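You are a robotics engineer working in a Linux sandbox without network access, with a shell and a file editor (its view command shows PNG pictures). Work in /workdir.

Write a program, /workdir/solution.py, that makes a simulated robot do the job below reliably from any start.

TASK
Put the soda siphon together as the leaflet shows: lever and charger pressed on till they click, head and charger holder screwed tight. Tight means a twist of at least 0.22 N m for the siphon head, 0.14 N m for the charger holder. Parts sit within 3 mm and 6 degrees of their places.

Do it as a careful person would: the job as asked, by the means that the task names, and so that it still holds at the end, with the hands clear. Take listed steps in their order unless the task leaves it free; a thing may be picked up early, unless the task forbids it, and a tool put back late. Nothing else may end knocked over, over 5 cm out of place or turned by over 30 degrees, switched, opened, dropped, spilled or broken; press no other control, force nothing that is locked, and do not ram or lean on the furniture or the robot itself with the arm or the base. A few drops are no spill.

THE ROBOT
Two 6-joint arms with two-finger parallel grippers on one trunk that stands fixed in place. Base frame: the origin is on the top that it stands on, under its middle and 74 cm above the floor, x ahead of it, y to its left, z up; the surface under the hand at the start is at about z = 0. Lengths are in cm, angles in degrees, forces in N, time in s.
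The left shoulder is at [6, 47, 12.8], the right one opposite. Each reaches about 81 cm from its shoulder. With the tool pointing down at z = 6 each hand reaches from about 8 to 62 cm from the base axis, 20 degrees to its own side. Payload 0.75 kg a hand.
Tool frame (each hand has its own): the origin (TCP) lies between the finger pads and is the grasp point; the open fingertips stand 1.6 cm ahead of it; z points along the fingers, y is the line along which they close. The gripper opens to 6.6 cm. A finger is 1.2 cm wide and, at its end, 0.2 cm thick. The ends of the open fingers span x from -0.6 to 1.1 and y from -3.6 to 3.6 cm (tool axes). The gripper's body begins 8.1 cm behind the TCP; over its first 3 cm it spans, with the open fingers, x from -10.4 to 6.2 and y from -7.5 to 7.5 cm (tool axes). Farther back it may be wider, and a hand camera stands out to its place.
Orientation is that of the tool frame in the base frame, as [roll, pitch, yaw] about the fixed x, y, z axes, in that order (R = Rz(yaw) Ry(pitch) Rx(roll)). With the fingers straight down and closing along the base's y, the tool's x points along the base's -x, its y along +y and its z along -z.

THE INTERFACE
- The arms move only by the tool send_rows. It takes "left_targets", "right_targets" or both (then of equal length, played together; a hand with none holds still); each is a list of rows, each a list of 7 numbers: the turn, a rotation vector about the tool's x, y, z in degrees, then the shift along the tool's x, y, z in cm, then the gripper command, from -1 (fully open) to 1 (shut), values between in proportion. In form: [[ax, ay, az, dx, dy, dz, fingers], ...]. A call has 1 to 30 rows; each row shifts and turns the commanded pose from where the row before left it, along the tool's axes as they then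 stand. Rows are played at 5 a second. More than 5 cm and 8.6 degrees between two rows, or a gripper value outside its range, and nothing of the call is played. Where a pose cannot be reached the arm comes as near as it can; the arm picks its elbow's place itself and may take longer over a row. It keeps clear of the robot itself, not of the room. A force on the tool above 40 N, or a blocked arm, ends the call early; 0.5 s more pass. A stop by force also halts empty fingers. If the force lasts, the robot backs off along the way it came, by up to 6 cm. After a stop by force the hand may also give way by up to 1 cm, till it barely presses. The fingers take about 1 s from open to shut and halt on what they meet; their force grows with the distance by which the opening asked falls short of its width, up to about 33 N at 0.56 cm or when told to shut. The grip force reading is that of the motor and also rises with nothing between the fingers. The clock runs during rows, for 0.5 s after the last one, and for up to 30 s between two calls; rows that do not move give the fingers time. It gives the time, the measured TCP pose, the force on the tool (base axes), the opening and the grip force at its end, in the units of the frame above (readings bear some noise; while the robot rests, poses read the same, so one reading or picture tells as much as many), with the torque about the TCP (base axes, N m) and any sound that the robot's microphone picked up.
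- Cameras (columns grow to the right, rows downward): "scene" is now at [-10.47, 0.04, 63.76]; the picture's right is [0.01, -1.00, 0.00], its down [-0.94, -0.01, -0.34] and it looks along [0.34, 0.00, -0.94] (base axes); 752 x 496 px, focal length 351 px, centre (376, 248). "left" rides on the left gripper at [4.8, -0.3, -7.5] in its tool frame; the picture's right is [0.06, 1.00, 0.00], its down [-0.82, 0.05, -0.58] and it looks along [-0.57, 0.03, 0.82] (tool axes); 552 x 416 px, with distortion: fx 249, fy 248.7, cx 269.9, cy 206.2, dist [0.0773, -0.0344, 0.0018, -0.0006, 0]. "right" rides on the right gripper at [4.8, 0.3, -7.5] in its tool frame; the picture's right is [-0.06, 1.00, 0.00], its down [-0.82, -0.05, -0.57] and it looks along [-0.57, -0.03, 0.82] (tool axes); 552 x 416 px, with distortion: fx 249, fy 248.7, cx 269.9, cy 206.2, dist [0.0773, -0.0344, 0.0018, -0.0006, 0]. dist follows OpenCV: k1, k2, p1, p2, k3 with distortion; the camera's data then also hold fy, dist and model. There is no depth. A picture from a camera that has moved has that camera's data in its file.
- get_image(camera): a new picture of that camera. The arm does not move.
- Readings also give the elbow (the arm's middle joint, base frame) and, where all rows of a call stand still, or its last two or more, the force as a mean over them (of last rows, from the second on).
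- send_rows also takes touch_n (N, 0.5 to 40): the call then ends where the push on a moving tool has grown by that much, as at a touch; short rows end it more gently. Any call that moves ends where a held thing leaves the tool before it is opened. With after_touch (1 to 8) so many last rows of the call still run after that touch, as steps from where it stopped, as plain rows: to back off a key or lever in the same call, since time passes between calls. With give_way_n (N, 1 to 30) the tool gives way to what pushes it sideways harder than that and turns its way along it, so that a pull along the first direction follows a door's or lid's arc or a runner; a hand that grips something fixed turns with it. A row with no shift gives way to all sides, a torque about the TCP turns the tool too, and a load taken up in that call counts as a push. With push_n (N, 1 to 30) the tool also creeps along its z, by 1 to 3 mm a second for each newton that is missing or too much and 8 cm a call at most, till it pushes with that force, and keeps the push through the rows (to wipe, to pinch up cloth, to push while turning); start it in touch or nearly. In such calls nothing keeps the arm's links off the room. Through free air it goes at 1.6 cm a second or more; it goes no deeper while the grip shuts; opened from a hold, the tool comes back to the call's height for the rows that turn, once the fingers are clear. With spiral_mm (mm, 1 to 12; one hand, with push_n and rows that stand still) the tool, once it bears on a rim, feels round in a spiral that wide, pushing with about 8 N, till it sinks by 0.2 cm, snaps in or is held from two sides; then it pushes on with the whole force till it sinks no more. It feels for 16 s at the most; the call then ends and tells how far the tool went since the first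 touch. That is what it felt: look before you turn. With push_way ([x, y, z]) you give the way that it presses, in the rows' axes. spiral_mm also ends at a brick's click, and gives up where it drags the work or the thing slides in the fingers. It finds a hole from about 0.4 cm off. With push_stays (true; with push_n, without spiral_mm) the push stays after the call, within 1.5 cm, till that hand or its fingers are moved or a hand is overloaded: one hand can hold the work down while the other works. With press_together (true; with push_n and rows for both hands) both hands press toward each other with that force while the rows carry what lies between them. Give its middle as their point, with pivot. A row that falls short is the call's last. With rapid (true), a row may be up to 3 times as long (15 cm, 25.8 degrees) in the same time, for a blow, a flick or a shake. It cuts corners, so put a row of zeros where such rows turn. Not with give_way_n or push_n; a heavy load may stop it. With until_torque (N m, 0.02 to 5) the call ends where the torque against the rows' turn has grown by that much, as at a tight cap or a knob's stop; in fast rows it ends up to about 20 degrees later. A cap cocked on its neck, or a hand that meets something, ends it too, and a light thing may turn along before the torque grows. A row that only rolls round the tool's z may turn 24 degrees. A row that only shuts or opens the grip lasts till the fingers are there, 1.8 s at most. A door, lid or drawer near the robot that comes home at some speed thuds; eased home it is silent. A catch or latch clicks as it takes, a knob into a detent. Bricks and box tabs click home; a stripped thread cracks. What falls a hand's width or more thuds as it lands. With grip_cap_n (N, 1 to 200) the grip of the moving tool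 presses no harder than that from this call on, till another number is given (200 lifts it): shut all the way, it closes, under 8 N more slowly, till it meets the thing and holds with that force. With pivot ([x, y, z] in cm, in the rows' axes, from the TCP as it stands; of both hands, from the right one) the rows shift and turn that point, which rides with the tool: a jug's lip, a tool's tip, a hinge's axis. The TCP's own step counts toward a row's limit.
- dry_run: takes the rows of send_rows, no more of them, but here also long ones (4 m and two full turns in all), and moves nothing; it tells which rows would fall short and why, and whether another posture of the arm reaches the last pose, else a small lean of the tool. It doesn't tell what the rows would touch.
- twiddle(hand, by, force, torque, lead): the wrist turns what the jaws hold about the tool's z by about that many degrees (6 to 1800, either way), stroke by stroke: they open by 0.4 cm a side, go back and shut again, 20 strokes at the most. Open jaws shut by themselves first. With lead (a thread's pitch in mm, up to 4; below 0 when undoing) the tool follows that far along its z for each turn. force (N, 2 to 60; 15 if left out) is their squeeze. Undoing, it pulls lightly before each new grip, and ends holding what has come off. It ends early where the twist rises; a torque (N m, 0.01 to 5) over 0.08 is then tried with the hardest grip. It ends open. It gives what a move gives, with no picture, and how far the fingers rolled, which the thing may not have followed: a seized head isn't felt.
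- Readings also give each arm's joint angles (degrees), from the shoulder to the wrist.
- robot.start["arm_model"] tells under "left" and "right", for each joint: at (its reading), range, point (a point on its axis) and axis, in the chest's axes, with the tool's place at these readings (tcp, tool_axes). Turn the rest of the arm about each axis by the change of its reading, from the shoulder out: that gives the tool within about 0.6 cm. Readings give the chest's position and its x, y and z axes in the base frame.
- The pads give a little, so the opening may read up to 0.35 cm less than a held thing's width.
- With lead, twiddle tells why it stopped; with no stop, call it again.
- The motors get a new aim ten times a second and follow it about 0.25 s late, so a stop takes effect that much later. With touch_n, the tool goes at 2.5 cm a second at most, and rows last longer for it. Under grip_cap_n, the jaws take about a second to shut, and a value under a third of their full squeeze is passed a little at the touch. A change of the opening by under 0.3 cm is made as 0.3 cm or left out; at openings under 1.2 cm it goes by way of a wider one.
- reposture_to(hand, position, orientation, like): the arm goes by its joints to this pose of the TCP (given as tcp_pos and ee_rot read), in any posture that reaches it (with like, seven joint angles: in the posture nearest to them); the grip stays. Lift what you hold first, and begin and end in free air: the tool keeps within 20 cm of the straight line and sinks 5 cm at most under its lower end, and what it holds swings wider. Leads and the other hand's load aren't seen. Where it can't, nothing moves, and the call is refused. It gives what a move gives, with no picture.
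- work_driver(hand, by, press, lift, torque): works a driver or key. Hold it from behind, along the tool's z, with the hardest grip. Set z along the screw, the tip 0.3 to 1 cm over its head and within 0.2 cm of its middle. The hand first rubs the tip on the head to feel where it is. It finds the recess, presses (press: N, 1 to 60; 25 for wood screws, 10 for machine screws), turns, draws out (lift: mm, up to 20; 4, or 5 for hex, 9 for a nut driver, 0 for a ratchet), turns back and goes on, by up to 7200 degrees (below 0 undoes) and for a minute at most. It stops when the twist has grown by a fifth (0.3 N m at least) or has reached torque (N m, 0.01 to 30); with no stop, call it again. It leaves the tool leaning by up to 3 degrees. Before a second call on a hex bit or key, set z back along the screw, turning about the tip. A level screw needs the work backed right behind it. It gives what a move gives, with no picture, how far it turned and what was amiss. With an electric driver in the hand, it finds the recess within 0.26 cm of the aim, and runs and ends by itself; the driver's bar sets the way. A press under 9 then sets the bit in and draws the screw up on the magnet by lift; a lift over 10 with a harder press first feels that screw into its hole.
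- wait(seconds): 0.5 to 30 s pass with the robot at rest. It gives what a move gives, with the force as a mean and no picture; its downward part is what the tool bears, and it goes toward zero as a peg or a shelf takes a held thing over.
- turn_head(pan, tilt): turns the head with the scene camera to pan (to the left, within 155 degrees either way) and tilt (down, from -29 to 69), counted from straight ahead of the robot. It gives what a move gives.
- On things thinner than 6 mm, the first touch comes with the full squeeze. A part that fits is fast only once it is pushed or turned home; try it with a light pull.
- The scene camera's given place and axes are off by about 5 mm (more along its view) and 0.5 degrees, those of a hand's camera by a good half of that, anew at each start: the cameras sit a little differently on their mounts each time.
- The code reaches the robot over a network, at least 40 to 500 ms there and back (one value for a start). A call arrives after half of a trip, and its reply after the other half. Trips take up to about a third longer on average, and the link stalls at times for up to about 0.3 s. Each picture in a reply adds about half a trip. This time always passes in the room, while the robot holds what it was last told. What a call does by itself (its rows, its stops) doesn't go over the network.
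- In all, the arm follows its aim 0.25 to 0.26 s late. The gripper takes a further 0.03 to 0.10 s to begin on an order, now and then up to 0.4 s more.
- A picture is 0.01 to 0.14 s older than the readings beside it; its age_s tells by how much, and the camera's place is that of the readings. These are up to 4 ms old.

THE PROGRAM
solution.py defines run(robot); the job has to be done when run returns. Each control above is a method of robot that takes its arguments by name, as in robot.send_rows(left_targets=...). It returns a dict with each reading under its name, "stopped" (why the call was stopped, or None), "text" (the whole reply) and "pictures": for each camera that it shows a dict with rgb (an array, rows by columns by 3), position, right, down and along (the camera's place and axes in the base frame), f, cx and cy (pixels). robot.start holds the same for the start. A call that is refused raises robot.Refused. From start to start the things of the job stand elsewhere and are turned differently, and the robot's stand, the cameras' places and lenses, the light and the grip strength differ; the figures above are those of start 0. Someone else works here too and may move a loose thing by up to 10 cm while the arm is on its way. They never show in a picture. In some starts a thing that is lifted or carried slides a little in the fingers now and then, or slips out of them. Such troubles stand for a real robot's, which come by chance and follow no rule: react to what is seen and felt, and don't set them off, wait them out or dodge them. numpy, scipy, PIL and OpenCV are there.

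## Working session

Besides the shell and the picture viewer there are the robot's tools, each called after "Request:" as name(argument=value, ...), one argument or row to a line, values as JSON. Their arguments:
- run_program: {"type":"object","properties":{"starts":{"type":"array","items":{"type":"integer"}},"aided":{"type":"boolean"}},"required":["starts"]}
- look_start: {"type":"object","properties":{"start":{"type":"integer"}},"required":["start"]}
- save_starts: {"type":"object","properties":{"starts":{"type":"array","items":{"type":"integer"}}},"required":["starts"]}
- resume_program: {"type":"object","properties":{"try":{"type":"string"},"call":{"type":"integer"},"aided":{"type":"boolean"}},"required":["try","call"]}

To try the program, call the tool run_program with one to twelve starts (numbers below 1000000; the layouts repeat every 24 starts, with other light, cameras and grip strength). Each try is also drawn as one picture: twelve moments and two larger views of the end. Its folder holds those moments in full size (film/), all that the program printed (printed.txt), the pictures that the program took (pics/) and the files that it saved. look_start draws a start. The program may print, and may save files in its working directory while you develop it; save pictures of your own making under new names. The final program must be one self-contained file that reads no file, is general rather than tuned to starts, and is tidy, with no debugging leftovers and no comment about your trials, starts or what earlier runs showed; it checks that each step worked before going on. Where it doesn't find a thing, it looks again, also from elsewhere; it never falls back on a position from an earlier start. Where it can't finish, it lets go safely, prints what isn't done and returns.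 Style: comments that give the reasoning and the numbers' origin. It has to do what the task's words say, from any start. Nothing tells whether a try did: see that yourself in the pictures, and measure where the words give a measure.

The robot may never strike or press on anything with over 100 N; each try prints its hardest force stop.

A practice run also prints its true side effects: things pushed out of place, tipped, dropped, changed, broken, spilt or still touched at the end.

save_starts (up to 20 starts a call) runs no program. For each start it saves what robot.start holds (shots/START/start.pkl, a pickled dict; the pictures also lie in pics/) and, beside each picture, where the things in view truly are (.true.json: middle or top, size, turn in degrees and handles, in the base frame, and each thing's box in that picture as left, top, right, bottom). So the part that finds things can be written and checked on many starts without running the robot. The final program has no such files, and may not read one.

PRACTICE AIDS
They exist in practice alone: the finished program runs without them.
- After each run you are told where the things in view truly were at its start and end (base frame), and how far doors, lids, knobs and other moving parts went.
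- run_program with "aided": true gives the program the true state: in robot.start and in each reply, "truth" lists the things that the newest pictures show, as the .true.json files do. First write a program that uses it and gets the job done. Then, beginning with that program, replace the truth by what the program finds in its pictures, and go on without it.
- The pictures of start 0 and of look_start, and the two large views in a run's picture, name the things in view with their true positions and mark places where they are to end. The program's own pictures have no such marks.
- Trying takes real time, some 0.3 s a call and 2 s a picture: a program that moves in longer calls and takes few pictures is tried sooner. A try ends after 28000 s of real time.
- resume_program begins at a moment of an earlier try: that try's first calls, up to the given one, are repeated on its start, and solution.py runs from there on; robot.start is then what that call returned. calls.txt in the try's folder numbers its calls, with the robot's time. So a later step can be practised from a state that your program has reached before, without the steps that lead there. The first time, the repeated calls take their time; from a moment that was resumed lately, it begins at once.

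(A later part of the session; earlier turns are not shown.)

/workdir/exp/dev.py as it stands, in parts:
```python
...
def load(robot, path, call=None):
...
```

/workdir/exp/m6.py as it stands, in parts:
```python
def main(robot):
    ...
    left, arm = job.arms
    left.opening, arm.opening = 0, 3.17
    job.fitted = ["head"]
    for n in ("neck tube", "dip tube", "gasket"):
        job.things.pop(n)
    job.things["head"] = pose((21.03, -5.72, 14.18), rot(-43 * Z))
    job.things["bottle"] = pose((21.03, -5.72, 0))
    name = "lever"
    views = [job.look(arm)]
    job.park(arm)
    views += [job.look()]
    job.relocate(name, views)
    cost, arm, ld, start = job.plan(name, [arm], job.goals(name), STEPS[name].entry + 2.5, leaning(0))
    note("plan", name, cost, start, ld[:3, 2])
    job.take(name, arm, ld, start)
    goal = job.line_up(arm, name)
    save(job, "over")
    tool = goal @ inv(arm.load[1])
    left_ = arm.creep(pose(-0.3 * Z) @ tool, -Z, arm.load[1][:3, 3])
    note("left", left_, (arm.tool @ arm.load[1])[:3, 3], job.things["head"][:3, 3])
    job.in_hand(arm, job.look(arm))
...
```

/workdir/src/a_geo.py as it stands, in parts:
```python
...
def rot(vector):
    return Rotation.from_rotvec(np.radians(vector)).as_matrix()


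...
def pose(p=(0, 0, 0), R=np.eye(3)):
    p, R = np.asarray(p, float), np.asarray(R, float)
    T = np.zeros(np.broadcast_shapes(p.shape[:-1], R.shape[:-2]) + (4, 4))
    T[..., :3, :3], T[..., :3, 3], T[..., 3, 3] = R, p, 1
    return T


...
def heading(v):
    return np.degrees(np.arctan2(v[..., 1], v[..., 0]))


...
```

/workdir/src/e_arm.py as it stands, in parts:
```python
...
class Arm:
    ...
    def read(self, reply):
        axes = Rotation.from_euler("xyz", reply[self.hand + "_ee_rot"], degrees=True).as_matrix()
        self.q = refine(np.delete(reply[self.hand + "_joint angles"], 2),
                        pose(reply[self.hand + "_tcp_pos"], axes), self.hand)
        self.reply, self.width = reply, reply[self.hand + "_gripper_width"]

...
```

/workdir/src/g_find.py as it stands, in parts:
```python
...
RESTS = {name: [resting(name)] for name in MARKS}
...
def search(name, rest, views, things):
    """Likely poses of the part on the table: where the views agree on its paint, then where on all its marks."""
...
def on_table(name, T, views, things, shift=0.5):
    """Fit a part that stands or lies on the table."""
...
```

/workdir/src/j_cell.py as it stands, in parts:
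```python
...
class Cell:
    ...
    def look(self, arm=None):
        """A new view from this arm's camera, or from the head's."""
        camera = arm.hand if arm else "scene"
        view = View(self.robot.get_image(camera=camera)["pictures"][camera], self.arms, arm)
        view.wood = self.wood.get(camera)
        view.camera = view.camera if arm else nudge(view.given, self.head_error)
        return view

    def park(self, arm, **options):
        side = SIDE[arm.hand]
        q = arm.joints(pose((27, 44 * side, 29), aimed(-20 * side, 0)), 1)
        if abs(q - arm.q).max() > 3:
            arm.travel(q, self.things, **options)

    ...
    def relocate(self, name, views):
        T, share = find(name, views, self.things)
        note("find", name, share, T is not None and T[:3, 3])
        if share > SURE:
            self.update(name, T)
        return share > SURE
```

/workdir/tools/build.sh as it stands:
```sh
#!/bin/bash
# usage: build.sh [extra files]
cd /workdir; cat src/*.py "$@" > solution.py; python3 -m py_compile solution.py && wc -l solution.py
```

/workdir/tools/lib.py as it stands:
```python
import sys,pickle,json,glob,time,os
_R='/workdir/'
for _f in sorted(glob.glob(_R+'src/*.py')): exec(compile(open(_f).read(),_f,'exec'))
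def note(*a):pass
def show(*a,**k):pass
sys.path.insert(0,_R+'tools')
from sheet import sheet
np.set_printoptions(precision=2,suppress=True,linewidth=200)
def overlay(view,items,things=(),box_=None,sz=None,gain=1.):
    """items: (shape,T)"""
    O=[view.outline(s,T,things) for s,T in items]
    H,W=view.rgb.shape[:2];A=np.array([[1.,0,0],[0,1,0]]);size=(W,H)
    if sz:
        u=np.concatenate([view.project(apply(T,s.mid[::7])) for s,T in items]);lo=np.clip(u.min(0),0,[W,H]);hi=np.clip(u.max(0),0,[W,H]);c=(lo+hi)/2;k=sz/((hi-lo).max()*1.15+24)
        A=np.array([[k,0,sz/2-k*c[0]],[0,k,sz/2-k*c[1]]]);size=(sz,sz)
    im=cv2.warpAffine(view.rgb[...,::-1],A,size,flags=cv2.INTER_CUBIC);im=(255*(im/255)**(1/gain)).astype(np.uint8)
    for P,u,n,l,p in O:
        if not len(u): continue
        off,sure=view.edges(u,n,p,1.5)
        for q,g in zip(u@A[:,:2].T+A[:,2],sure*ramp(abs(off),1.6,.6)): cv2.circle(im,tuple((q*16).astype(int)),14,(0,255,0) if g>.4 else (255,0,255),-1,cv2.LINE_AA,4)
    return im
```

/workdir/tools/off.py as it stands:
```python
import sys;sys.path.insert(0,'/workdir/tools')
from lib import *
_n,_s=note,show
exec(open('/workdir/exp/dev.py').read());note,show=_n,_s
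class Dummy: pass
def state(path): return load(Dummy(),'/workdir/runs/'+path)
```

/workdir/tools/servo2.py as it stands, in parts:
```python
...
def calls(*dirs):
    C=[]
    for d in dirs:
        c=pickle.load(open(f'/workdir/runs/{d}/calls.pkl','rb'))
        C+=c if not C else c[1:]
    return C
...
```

View /workdir/view/a.png

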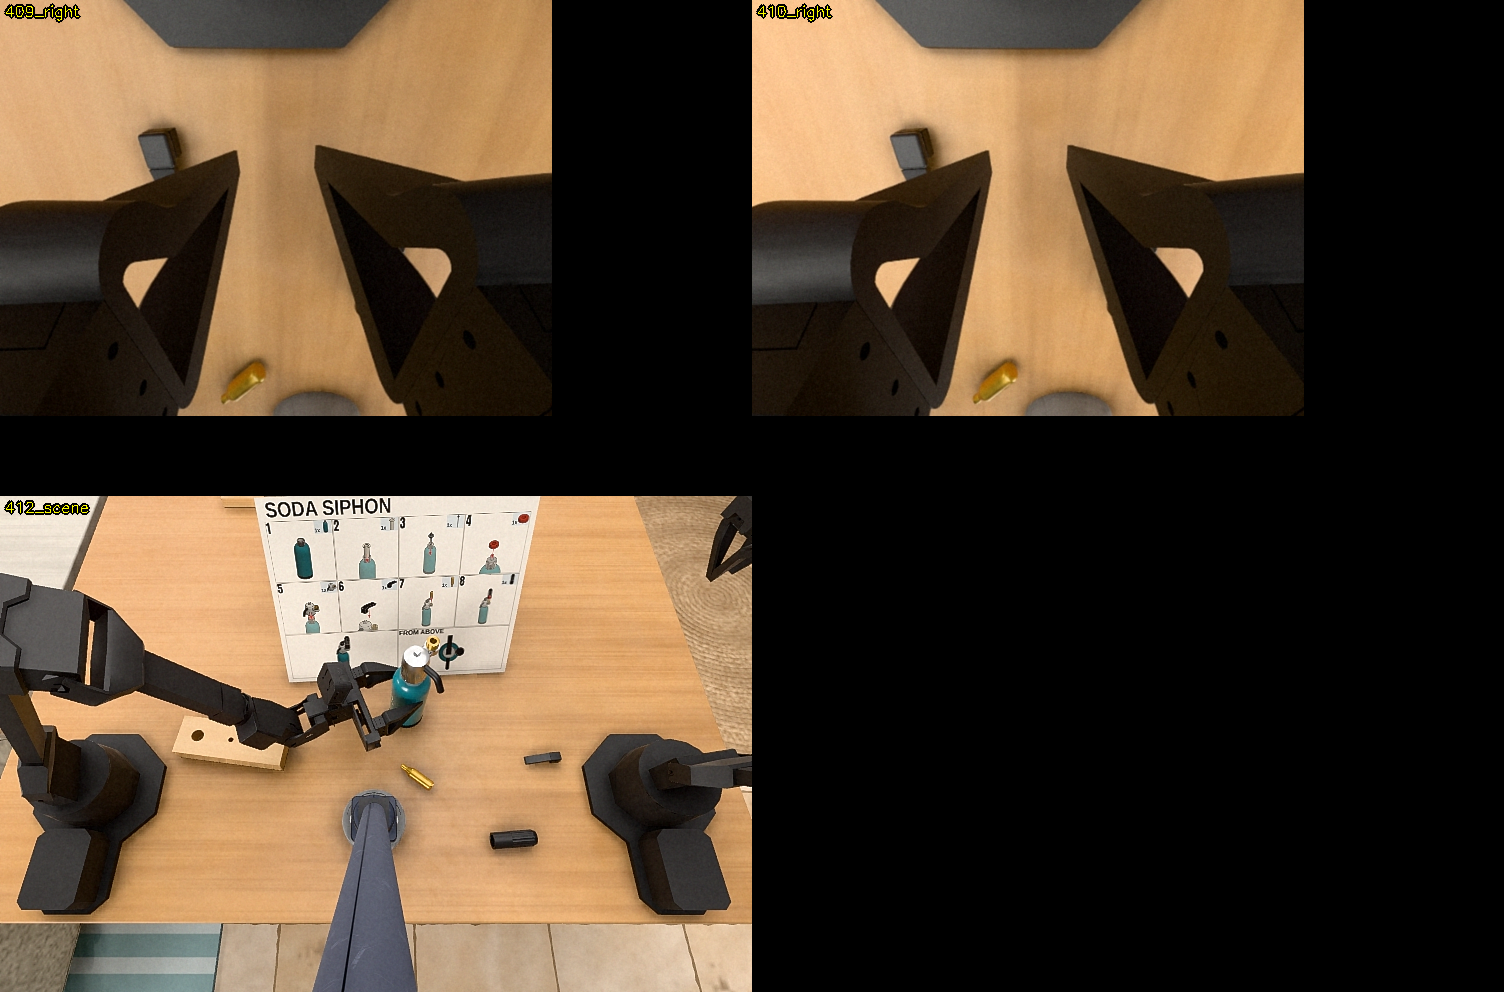

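```bash
cd /workdir && cat >> tools/off.py <<'EOF'
class Replay:
    """gives back the recorded replies in order"""
    class Refused(Exception): pass
    def __init__(s,d,first=0):
        s.C=pickle.load(open(f'/workdir/runs/{d}/calls.pkl','rb'));s.k=first;s.start=s.C[first][2]
    def __getattr__(s,n):
        def g(**k):
            s.k+=1;assert s.C[s.k][0]==n,(s.k,n,s.C[s.k][0]);return s.C[s.k][2]
        return g
def at(job,d,k):
    """put the job's arms where they were at recorded call k, and take that picture if it is one"""
    R=Replay(d,k-1);job.robot=R
    for a in job.arms: a.robot=R;a.read([c[2] for c in R.C[:k+1] if 'left_tcp_pos' in c[2]][-1])
    if R.C[k][0]=='get_image':
        c=R.C[k][1]['camera'];return job.look(None if c=='scene' else job.arms[c=='right'])
EOF
cat > /tmp/e.py <<'EOF'
import sys;sys.path.insert(0,'/workdir/tools')
from off import *
job=state('017_start5/state_tight.pkl');l,r=job.arms
job.fitted=['head'];[job.things.pop(n) for n in ("neck tube", "dip tube", "gasket")]
job.things["head"] = pose((21.03, -5.72, 14.18), rot(-43 * Z));job.things["bottle"] = pose((21.03, -5.72, 0))
V=[at(job,'021_start5',1),at(job,'021_start5',3)]
for views in (V,V[1:]):
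  t=time.time()
  for T in search('lever',RESTS['lever'][0],views,job.things):
    T2,sh=on_table('lever',T,views,job.things);print(T[:3,3],heading(T[:3,0]).round(),T2[:3,3],heading(T2[:3,0]).round(),sh)
  print(time.time()-t)
print(job.things['lever'])
EOF
python3 /tmp/e.py
```

```text
[ 26.09 -12.66   0.  ] -60.0 [ 26.42 -12.81   0.01] -62.0 0.3377500655729838
[ 30.69 -10.33   0.  ] 120.0 [ 30.57 -10.47  -0.  ] 120.0 0.4054777005968666
[18.6  -4.59  0.  ] -130.0 [18.76 -4.33  0.  ] -132.0 0.25125243054706875
[14.5  20.28  0.  ] -30.0 [14.5  20.28  0.  ] -30.0 0.0
[21.69 -4.99  0.  ] 60.0 [21.69 -4.99  0.  ] 60.0 0.0
0.5024623870849609
[ 26.09 -12.66   0.  ] -60.0 [ 26.42 -12.81   0.01] -62.0 0.3377500655729838
[ 30.69 -10.33   0.  ] 120.0 [ 30.57 -10.47  -0.  ] 120.0 0.4054777005968666
[18.6  -4.59  0.  ] -130.0 [18.76 -4.33  0.  ] -132.0 0.25125243054706875
[14.5  20.28  0.  ] -30.0 [14.5  20.28  0.  ] -30.0 0.0
[21.69 -4.99  0.  ] 60.0 [21.69 -4.99  0.  ] 60.0 0.0
0.1965196132659912
[[  1.    -0.05   0.     5.01]
 [  0.05   1.     0.   -33.08]
 [ -0.    -0.     1.    -0.03]
 [  0.     0.     0.     1.  ]]
```

```bash
cd /workdir && python3 - <<'EOF'
s=open('exp/m6.py').read()
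s=s.replace('''    views = [job.look(arm)]
    job.park(arm)
    views += [job.look()]
    job.relocate(name, views)
''','''    job.things[name] = pose((6.6, 1.2, 0)) @ job.things[name]
''')
open('exp/m6.py','w').write(s)
EOF
tools/build.sh exp/dev.py exp/h.py exp/m6.py
```

```text
1588 solution.py
```

Request:
resume_program(
  try="020_start5",
  call=358,
)

```text
start 5: the program ran to its end; ended at 766 s after 36 calls; force stops 1, the hardest at 41 N; side effects: siphon bottle is still touched; siphon lever is still touched; picture: runs/022_start5/film.png
truly, at the start (base frame, cm): soda siphon bottle middle [16.9, 3.2, 7.7], turned -120.0 degrees; neck tube middle [3.2, 24.8, 2.4], turned 27.0 degrees; dip tube middle [14.2, 25.0, 8.2], turned -98.0 degrees; gasket middle [3.6, 19.0, 0.4], turned -81.0 degrees; siphon head middle [12.6, -17.3, 2.8], turned -172.0 degrees; siphon lever middle [4.9, -31.0, 0.9], turned 4.0 degrees; soda charger middle [8.3, -7.4, 0.9], turned 52.0 degrees; charger holder middle [-2.5, -22.6, 1.4], turned 94.0 degrees; leaflet middle [38.1, -4.0, 13.3], turned -87.0 degrees; drying block middle [14.2, 25.0, 1.5], turned -98.0 degrees; leaflet middle [60.1, 1.0, 13.3], turned 90.0 degrees
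truly, at the end (base frame, cm): soda siphon bottle middle [20.8, -6.1, 7.7], turned 165.0 degrees; siphon head middle [20.3, -8.3, 17.0], turned -46.0 degrees; siphon lever middle [22.4, -4.6, 19.8], turned -47.0 degrees; soda charger middle [8.3, -7.4, 0.9], turned 52.0 degrees; charger holder middle [-2.5, -22.6, 1.4], turned 94.0 degrees; leaflet middle [38.1, -4.0, 13.3], turned -87.0 degrees; drying block middle [14.2, 25.0, 1.5], turned -98.0 degrees
~~~~~~~~^^^^^^^^^^^^^^^^^^^^^^^^^^^^^^^^^^^^^^^^^^^^^^^^^^^^^^^^^^^^^^^^^^^^^
  File "solution.py", line 560, in play
    raise Setback(f"the {self.hand} arm was stopped: {reply['stopped']}")
<run_path>.Setback: the right arm was stopped: stopped in row 2 (right hand): the force on the tool passed its limit at 41 N (the readings are from after the stop); the commanded pose is now the measured one
```

```bash
cd /workdir && cat runs/022_start5/log.txt | cut -c1-170
```

```text
358 plan lever 2.14 [ 73.18 -29.16 149.18  -4.52  59.15 -22.63] [-0. -0. -1.]
360 confirm lever 0.74 [ 0.13 -0.04  0.02 -0.    0.    1.15]
362 confirm lever 0.75 [-0.02  0.01 -0.06 -0.   -0.   -0.1 ]
364    creep [-0.    0.01 -0.3 ] 0.01 [ 0.06 -0.07 -0.23] 0.39
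365    creep [ 0.02  0.   -0.04] 0.00 [-0.01 -0.05 -0.21] 2.57
366 grip lever 1.50 33.50
368 in hand lever 0.62 [ 0.05  0.07 -0.05 -0.22  1.   -0.  ]
371 in hand lever 0.57 [ 0.01  0.    0.   -0.04 -0.09 -0.02]
371 target head 0.61 [ 0.09 -0.41  0.03  0.    0.   -4.36]
373 in hand lever 0.67 [-0.01  0.    0.01 -0.14  0.04 -0.06]
373 target head 0.67 [-0.01  0.    0.03  0.   -0.    0.11]
375 in hand lever 0.69 [-0.    0.    0.01 -0.04 -0.04  0.01]
375 target head 0.66 [ 0.01  0.    0.    0.   -0.   -0.03]
375 SAVE over
376    creep [ 0.08 -0.13 -2.1 ] 0.00 [-0.16 -0.13  0.18] -0.05
377    creep [-0.07 -0.2  -1.87] 0.00 [-0.44 -0.02  0.22] -0.48
378    creep [-0.04 -0.13 -1.43] 0.00 [-0.2  -0.11  0.23] -0.92
379    creep [ 0.04 -0.02 -0.91] 0.00 [ 0.15 -0.27  0.26] -0.59
380    creep [-0.03 -0.01 -0.75] 0.01 [ 0.14 -0.27  0.32] -0.59
381    creep [-0.05 -0.01 -0.55] 0.00 [ 0.1  -0.28  0.34] -0.90
382    creep [-0.04 -0.03 -0.4 ] 0.03 [-0.11 -0.24  0.35] 4.33
383    creep [-0.04 -0.01 -0.4 ] 0.19 [-0.51 -0.08  0.36] 6.14
384    creep [-0.03  0.   -0.39] 0.36 [-0.75  0.01  0.32] 7.81
384 left 0.39 [21.14 -6.13 18.94] [21.11 -6.13 14.24]
385 in hand lever 0.65 [ 0.03  0.   -0.03 -0.06  0.03 -0.07]
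385 SAVE on
386 push 4 9.8 [21.44 -5.98 20.7 ] q6 26.2 F [-2.6, -7.0, 8.4] T [0.26, -0.01, 0.01] w 1.50 None
387 push 6 10.8 [21.43 -5.99 20.7 ] q6 26.2 F [1.2, 0.1, 14.6] T [0.06, 0.22, -0.03] w 1.50 None
388 push 8 15.0 [21.43 -5.97 20.69] q6 26.2 F [-1.0, -0.8, 19.4] T [-0.06, 0.18, -0.04] w 1.50 None
389 push 10 17.6 [21.44 -5.97 20.68] q6 26.2 F [-0.2, -3.9, 19.7] T [0.05, 0.14, -0.02] w 1.50 None
390 push 12 19.6 [21.45 -5.97 20.67] q6 26.2 F [1.3, -0.9, 23.9] T [-0.02, 0.3, 0.0] w 1.50 None
391 TEXT ['heard: snap'] ['heard']
391 push 14 22.8 [21.44 -5.94 20.6 ] q6 26.2 F [-0.6, -3.5, 26.0] T [-0.12, 0.13, -0.01] w 1.50 None
392 push 16 28.3 [21.44 -5.95 20.59] q6 26.2 F [1.6, 4.3, 35.4] T [-0.37, 0.44, -0.04] w 1.50 None
393 push 18 30.1 [21.45 -5.95 20.59] q6 26.2 F [2.1, 4.8, 39.1] T [-0.5, 0.64, -0.07] w 1.50 None
394 TEXT ['heard: pop', 'stops so far: 1, the hardest at 41 N', 'stopped in row 2 (right hand): the force on the tool passed its limit at 41 N (the readings are from afte
394 Traceback (most recent call last):
  File "solution.py", line 1512, in run
    main(robot)
    ~~~~^^^^^^^
  File "solution.py", line 1575, in main
    arm.push(-f * Z)
    ~~~~~~~~^^^^^^^^
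  File "solution.py", line 581, in push
    self.play(np.linspace(self.aim, self.pushing(force), rows + 1)[1:], **options)
    ~~~~~~~~~^^^^^^^^^^^^^^^^^^^^^^^^^^^^^^^^^^^^^^^^^^^^^^^^^^^^^^^^^^^^^^^^^^^^^
  File "solution.py", line 560, in play
    raise Setback(f"the {self.hand} arm was stopped: {reply['stopped']}")
<run_path>.Setback: the right arm was stopped: stopped in row 2 (right hand): the force on the tool passed its limit at 41 N (the readings are from after the stop); the c
```

View /workdir/runs/022_start5/shown0.png

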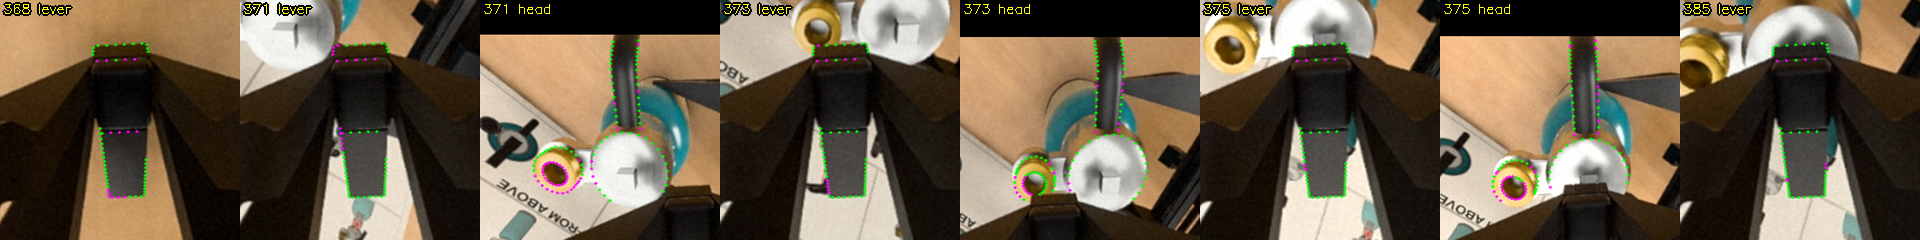

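```bash
cd /workdir && ls && wc -l src/*.py exp/*.py tools/*.py && cat src/a_geo.py src/b_shape.py src/c_kin.py
```

```text
__pycache__
exp
pics
runs
shots
solution.py
src
start0
tools
view
    64 src/a_geo.py
   119 src/b_shape.py
    93 src/c_kin.py
   116 src/d_body.py
   275 src/e_arm.py
   213 src/f_view.py
   121 src/g_find.py
    91 src/h_calib.py
    69 src/i_grasp.py
    95 src/j_cell.py
    93 src/k_hand.py
    82 src/l_job.py
    57 exp/arm0.py
    83 exp/b2.py
    45 exp/base.py
    86 exp/dev.py
    34 exp/h.py
    12 exp/m1.py
    58 exp/m2.py
    46 exp/m3.py
    23 exp/m4.py
     8 exp/m5.py
    37 exp/m6.py
    10 exp/rec.py
    13 exp/survey.py
    97 tools/ba.py
    19 tools/cal5.py
    72 tools/epi.py
    44 tools/gauge.py
    43 tools/geo.py
    39 tools/grip.py
    16 tools/idp.py
    19 tools/idq.py
    44 tools/kinfit.py
    23 tools/lag.py
    17 tools/lag2.py
    21 tools/lib.py
    35 tools/lin.py
    28 tools/lin2.py
    16 tools/maps.py
    33 tools/mock.py
    21 tools/off.py
    16 tools/plot.py
    25 tools/replay.py
    18 tools/servo.py
    37 tools/servo2.py
    44 tools/shapes0.py
    57 tools/shapes1.py
    15 tools/sheet.py
    44 tools/t_find.py
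    15 tools/t_leaf.py
    25 tools/t_plan.py
     7 tools/tab.py
  2833 total
from collections import namedtuple

import cv2
import numpy as np
from scipy.sparse.csgraph import dijkstra
from scipy.spatial.transform import Rotation

# ---------------------------------------------------------------- geometry
# Lengths are in cm and angles in degrees; a pose is a 4 x 4 matrix.

X, Y, Z = np.eye(3)
SIDE = {"left": 1, "right": -1}
OTHER = {"left": "right", "right": "left"}
inv = np.linalg.inv
norm = np.linalg.norm


def unit(v):
    return v / (norm(v, axis=-1, keepdims=True) + 1e-12)


def rot(vector):
    return Rotation.from_rotvec(np.radians(vector)).as_matrix()


def rotvec(R):
    return np.degrees(Rotation.from_matrix(R).as_rotvec())


def pose(p=(0, 0, 0), R=np.eye(3)):
    p, R = np.asarray(p, float), np.asarray(R, float)
    T = np.zeros(np.broadcast_shapes(p.shape[:-1], R.shape[:-2]) + (4, 4))
    T[..., :3, :3], T[..., :3, 3], T[..., 3, 3] = R, p, 1
    return T


def turn(vector):
    return pose(R=rot(vector))


def apply(T, points):
    return points @ np.swapaxes(T[..., :3, :3], -1, -2) + (T[:3, 3] if T.ndim == 2 else T[..., None, :3, 3])


def nudge(T, step):
    """T shifted by step[:3] and turned about its own origin by step[3:], both in the outer axes."""
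    return pose(T[:3, 3] + step[:3], rot(step[3:]) @ T[:3, :3])


def gap(A, B):
    """The step that nudges A onto B."""
    return np.r_[B[:3, 3] - A[:3, 3], rotvec(B[:3, :3] @ A[:3, :3].T)]


def wrap(angle):
    return (angle + 180) % 360 - 180


def heading(v):
    return np.degrees(np.arctan2(v[..., 1], v[..., 0]))


def angle_between(a, b):
    return np.degrees(np.arccos(np.clip((unit(a) * unit(b)).sum(-1), -1, 1)))


# ---------------------------------------------------------------- shapes

class Shape:
    """A surface made of skins, each a stack of rings with one paint for every band between two rings."""

    def __init__(self, *skins, grain=0.25):
        quads, paints, edges = [], [], []
        for rings, paint in skins:
            after = np.roll(rings, -1, axis=1)
            bands, sides = len(rings) - 1, rings.shape[1]
            face = len(paints) + np.arange(bands * sides).reshape(bands, sides)
            quads += list(np.stack([rings[:-1], after[:-1], after[1:], rings[1:]], 2).reshape(-1, 4, 3))
            paints += list(np.repeat(paint.split() * (bands if " " not in paint else 1), sides))
            edges += zip(rings[1:-1].reshape(-1, 3), after[1:-1].reshape(-1, 3), face[1:].ravel(), face[:-1].ravel())
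            edges += zip(rings[:-1].reshape(-1, 3), rings[1:].reshape(-1, 3),
                         np.roll(face, 1, axis=1).ravel(), face.ravel())
        self.quads, self.paint = np.array(quads), np.array(paints)
        self.normals = unit(np.cross(self.quads[:, 2] - self.quads[:, 0], self.quads[:, 3] - self.quads[:, 1]))
        # Every edge is cut into short pieces; each knows the faces to its left and to its right.
        a, b, left, right = map(np.array, zip(*edges))
        count = np.maximum(1, np.round(norm(b - a, axis=1) / grain)).astype(int)
        which = np.repeat(np.arange(len(a)), count)
        along = np.concatenate([(np.arange(n) + 0.5) / n for n in count])[:, None]
        self.mid = a[which] + along * (b - a)[which]
        self.run = ((b - a) / count[:, None])[which]
        self.left, self.right = left[which], right[which]
        corners = self.quads.reshape(-1, 3)
        self.centre = (corners.min(0) + corners.max(0)) / 2
        self.radius = norm(corners - self.centre, axis=1).max()

    def facing(self, eye):
        return ((eye - self.quads[:, 0]) * self.normals).sum(1) > 0

    def hides(self, eye, points, slack=0.12):
        """Which points lie behind this shape as seen from eye (all in the shape's own frame)."""
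        front = self.facing(eye)
        quads, rays = self.quads[front] - eye, points - eye
        inside = np.ones((len(rays), len(quads)), bool)
        for k in range(4):
            inside &= rays @ np.cross(quads[:, k], quads[:, (k + 1) % 4]).T <= 1e-9
        i, j = np.nonzero(inside)
        normals = self.normals[front][j]
        share = (quads[j, 0] * normals).sum(1) / np.minimum((rays[i] * normals).sum(1), -1e-9)
        hidden = np.zeros(len(rays), bool)
        hidden[i[(share > 0) & ((1 - share) * norm(rays[i], axis=1) > slack)]] = True
        return hidden

    def outline(self, eye):
        """The visible edge pieces: place, run, outward direction, paint inside and paint outside ("" if unknown)."""
        front = self.facing(eye)
        a, b = front[self.left], front[self.right]
        pick = np.nonzero((a != b) | (a & b & (self.paint[self.left] != self.paint[self.right])))[0]
        mid, a, b = self.mid[pick], a[pick], b[pick]
        run = self.run[pick] * np.where(a, 1, -1)[:, None]
        out = unit(np.cross(run, eye - mid))
        inner = self.paint[np.where(a, self.left[pick], self.right[pick])]
        outer = np.where(a & b, self.paint[self.right[pick]], "")
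        seen = ~self.hides(eye, mid + 0.02 * out * (outer == "")[:, None])
        return mid[seen], run[seen], out[seen], inner[seen], outer[seen]


def lathe(profile, paint, at=(0, 0, 0), sides=32):
    """A skin of revolution; the profile (radius, height) runs from the bottom outward, up, and inward."""
    r, z = np.array(profile, float).T[:, :, None]
    a = np.arange(sides) * 2 * np.pi / sides
    r = r * (1 + 0.33 * (np.pi / sides) ** 2)  # the polygon's mean radius is the circle's
    return np.stack([r * np.cos(a), r * np.sin(a), z + 0 * a], -1) + at, paint


def sweep(path, section, paint):
    """A skin with closed ends along a path in the y-z plane; section holds (along x, across) for its corners."""
    path = np.array(path, float)
    ways = unit(np.diff(path, axis=0))
    across = np.cross(unit(np.r_[ways[:1], ways[:-1] + ways[1:], ways[-1:]]), X)
    section = np.array(section, float)
    rings = path[:, None] + section[:, :1] * X + section[:, 1:] * across[:, None]
    return np.r_[rings[:1] * 0 + path[0], rings, rings[:1] * 0 + path[-1]], paint


def oblong(a, b):
    return np.array([(1, -1), (1, 1), (-1, 1), (-1, -1)]) * (a / 2, b / 2)


def box(size, foot, paint):
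    return sweep([foot, np.add(foot, size[2] * Z)], oblong(*size[:2]), paint)


def hoop(radius, sides=12):
    a = np.arange(sides) * 2 * np.pi / sides
    return radius * np.c_[np.cos(a), np.sin(a)]


# The parts as measured in close pictures, each upright as it is in the finished siphon, origin under its axis.
# Faces painted "any" mirror their surroundings or lie in shade; their edges are not looked for.
SOCKET = 3.42
SHAPES = {
    "bottle": Shape(lathe([(0, 0), (3.1, 0), (3.1, 0.9), (3, 0.9), (3, 11), (2.93, 11.95), (2.49, 13), (1.41, 13.55),
                           (1.41, 15.4), (1.13, 15.4), (1.13, 12), (0, 12)],
                          "any black any any any any any any white any any"), grain=0.3),
    "neck tube": Shape(lathe([(0.74, 0), (1.02, 0), (1.02, 4.6), (1.4, 4.6), (1.4, 4.8), (0.74, 4.8), (0.74, 0)],
                             "pale pale pale white white any")),
    "dip tube": Shape(lathe([(0, 0), (0.39, 0), (0.39, 13), (0.65, 13.75), (1.39, 13.75), (1.39, 13.95), (0.48, 13.95),
                             (0.48, 15.3), (0, 15.3)], "pale pale grey grey grey grey grey grey"), grain=0.4),
    "gasket": Shape(lathe([(0.56, 0), (1.34, 0), (1.34, 0.8), (0.56, 0.8), (0.56, 0)], "red")),
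    "head": Shape(lathe([(0, 0), (2.05, 0), (2.05, 2.4), (1.82, 4.3), (1, 4.5), (0, 4.6)], "any any any white white"),
                  lathe([(0, 2.6), (1.15, 2.6), (1.15, 3.6), (0.94, 3.6), (0.94, 4.67), (0.54, 4.67), (0.54, 3.6),
                         (0, 3.6)], "any any any gold gold any any", SOCKET * X, 24),
                  box((1, 1.5, 1), (2.2, 0, 2.6), "any"), box((0.78, 0.78, 1.1), (0, 0, 4.4), "any"),
                  sweep([(0, -1.7, 3.46), (0, -4.15, 3.39), (0, -5.47, 1.33)], hoop(0.53), "black")),
    "lever": Shape(box((1.57, 1.57, 1.04), (0, 0, 0), "black"), box((1.55, 2.02, 0.6), (0, 0.25, 1.04), "black"),
                   sweep([(0, 1.1, 1.47), (0, 5.22, 0.28)], oblong(1.38, 0.44), "black")),
    "charger": Shape(lathe([(0, 0), (0.42, 0), (0.42, 1.05), (0.88, 2.06), (0.88, 6.05), (0.64, 6.35), (0, 6.5)],
                           "gold", sides=24)),
    "holder": Shape(lathe([(0, 6), (1, 6), (1, 0), (1.34, 0), (1.34, 6.5), (1.1, 6.92), (0, 7)], "black", sides=24)),
    "block": Shape(box((19, 7, 3), (0, 0, 0), "any any birch"), grain=0.5),
    "leaflet": Shape(sweep([(0, 0, 0.1), (0, 15, 26.2)], oblong(42, 0.3), "paper"), grain=1.5),
}


# ---------------------------------------------------------------- kinematics
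# The chain and the joints' ranges are those of robot.start["arm_model"], without its dummy third joint.

LOW = np.array([-175, -104, 2, -175, -105, -175.0])
HIGH = np.array([175, 70, 178, 175, 126, 175.0])
AXES = np.array([-Z, Y, Y, -Z, Y, -Z])                 # of the left arm; the right one mirrors those along z
LINKS = np.array([(0, 0, 0), (6, 0, 30), (0, 0, 30), (0, 0, 0), (0, 0, 0), (0, 0, 20.0)])
MASSES = ((1, 0.79, (2, 0, 20.6)), (2, 0.32, (0, 0, 10.6)), (2, 0.41, (0, 0, 25.1)),
          (4, 0.12, (0, 0, 4.7)), (5, 0.55, (-0.8, 0, 10.5)))  # link, kg, place: typical of an arm of this size
DOWN = np.diag([-1.0, 1, -1])


def shoulder(hand):
    return np.array([6, 47 * SIDE[hand], 12.8])


def joint_axes(hand):
    return AXES * (1, 1, SIDE[hand])


def spin(axis, angle):
    """Rotation matrices about one unit axis, for an array of angles."""
    K = np.cross(np.eye(3), axis)
    a = np.radians(angle)[..., None, None]
    return np.eye(3) + np.sin(a) * K + (1 - np.cos(a)) * (K @ K)


def chain(q, hand):
    """Poses of the six links, each at its joint, and of the tool, for joint angles q (..., 6)."""
    R, p, out = np.eye(3), shoulder(hand), []
    for k, axis in enumerate(joint_axes(hand)):
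        R = R @ spin(axis, q[..., k])
        out.append(pose(p, R))
        p = p + R @ LINKS[k]
    return np.stack(out + [pose(p, R)], -3)


def forward(q, hand):
    return chain(q, hand)[..., 6, :, :]


def lever_arms(q, hand):
    """The joints' axes, and the places of the links, in the base frame."""
    links = chain(q, hand)
    return np.einsum("...kij,kj->...ki", links[..., :6, :3, :3], joint_axes(hand)), links


def jacobian(q, hand):
    """Shift (cm) and turn (degrees) of the tool for one degree of each joint."""
    axes, links = lever_arms(q, hand)
    return np.c_[np.radians(np.cross(axes, links[6, :3, 3] - links[:6, :3, 3])), axes].T


def gravity(q, hand):
    """The torque (N m) that the arm's own weight puts on each joint."""
    axes, links = lever_arms(q, hand)
    torque = np.zeros(q.shape)
    for k, mass, place in MASSES:
        arm = (links[..., k, :3, :] @ np.r_[place, 1])[..., None, :] - links[..., :k + 1, :3, 3]
        torque[..., :k + 1] += (axes[..., :k + 1, :] * np.cross(arm, -0.0981 * mass * Z)).sum(-1)
    return torque


def backward(T, hand, bend):
    """Joint angles for tool poses T, elbow up; bend (+1 or -1) is the sign of the wrist's pitch. NaN: too far."""
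    s, R = SIDE[hand], T[..., :3, :3]
    wrist = T[..., :3, 3] - LINKS[5, 2] * R[..., 2] - shoulder(hand)
    upper, fore, kink = norm(LINKS[1]), LINKS[2, 2], np.arctan2(LINKS[1, 0], LINKS[1, 2])
    cos = ((wrist ** 2).sum(-1) - upper ** 2 - fore ** 2) / (2 * upper * fore)
    fold = np.arccos(np.where(abs(cos) < 1, cos, np.nan))
    lean = (np.arctan2(norm(wrist[..., :2], axis=-1), wrist[..., 2])
            - np.arctan2(fore * np.sin(fold), upper + fore * np.cos(fold)))
    q2, q3 = np.degrees(lean - kink), np.degrees(fold + kink)
    W = np.swapaxes(spin(Z, heading(wrist)) @ spin(Y, q2 + q3), -1, -2) @ R
    q4 = np.degrees(np.arctan2(bend * W[..., 1, 2], bend * W[..., 0, 2]))
    q5 = bend * np.degrees(np.arccos(np.clip(W[..., 2, 2], -1, 1)))
    q6 = np.degrees(np.arctan2(bend * W[..., 2, 1], -bend * W[..., 2, 0]))
    return np.stack([-s * heading(wrist), q2, q3, -s * q4, q5, -s * q6], -1)


def refine(q, T, hand):
    """Joint angles near q (read to 0.1 degree) that agree with the finer reading T of the tool's pose."""
    weight = np.r_[[100] * 3, [20] * 3]
    A = np.r_[weight[:, None] * jacobian(q, hand), 25 * np.eye(6)]
    return q + np.linalg.lstsq(A, np.r_[weight * gap(forward(q, hand), T), np.zeros(6)], rcond=None)[0]


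def aimed(azimuth, tilt, roll=0):
    """Tool axes: straight down, then tilted toward the azimuth with the camera underneath, then rolled."""
    azimuth, tilt, roll = np.broadcast_arrays(azimuth, tilt, roll)
    return spin(Z, azimuth) @ spin(Y, -tilt) @ DOWN @ spin(Z, roll)
```

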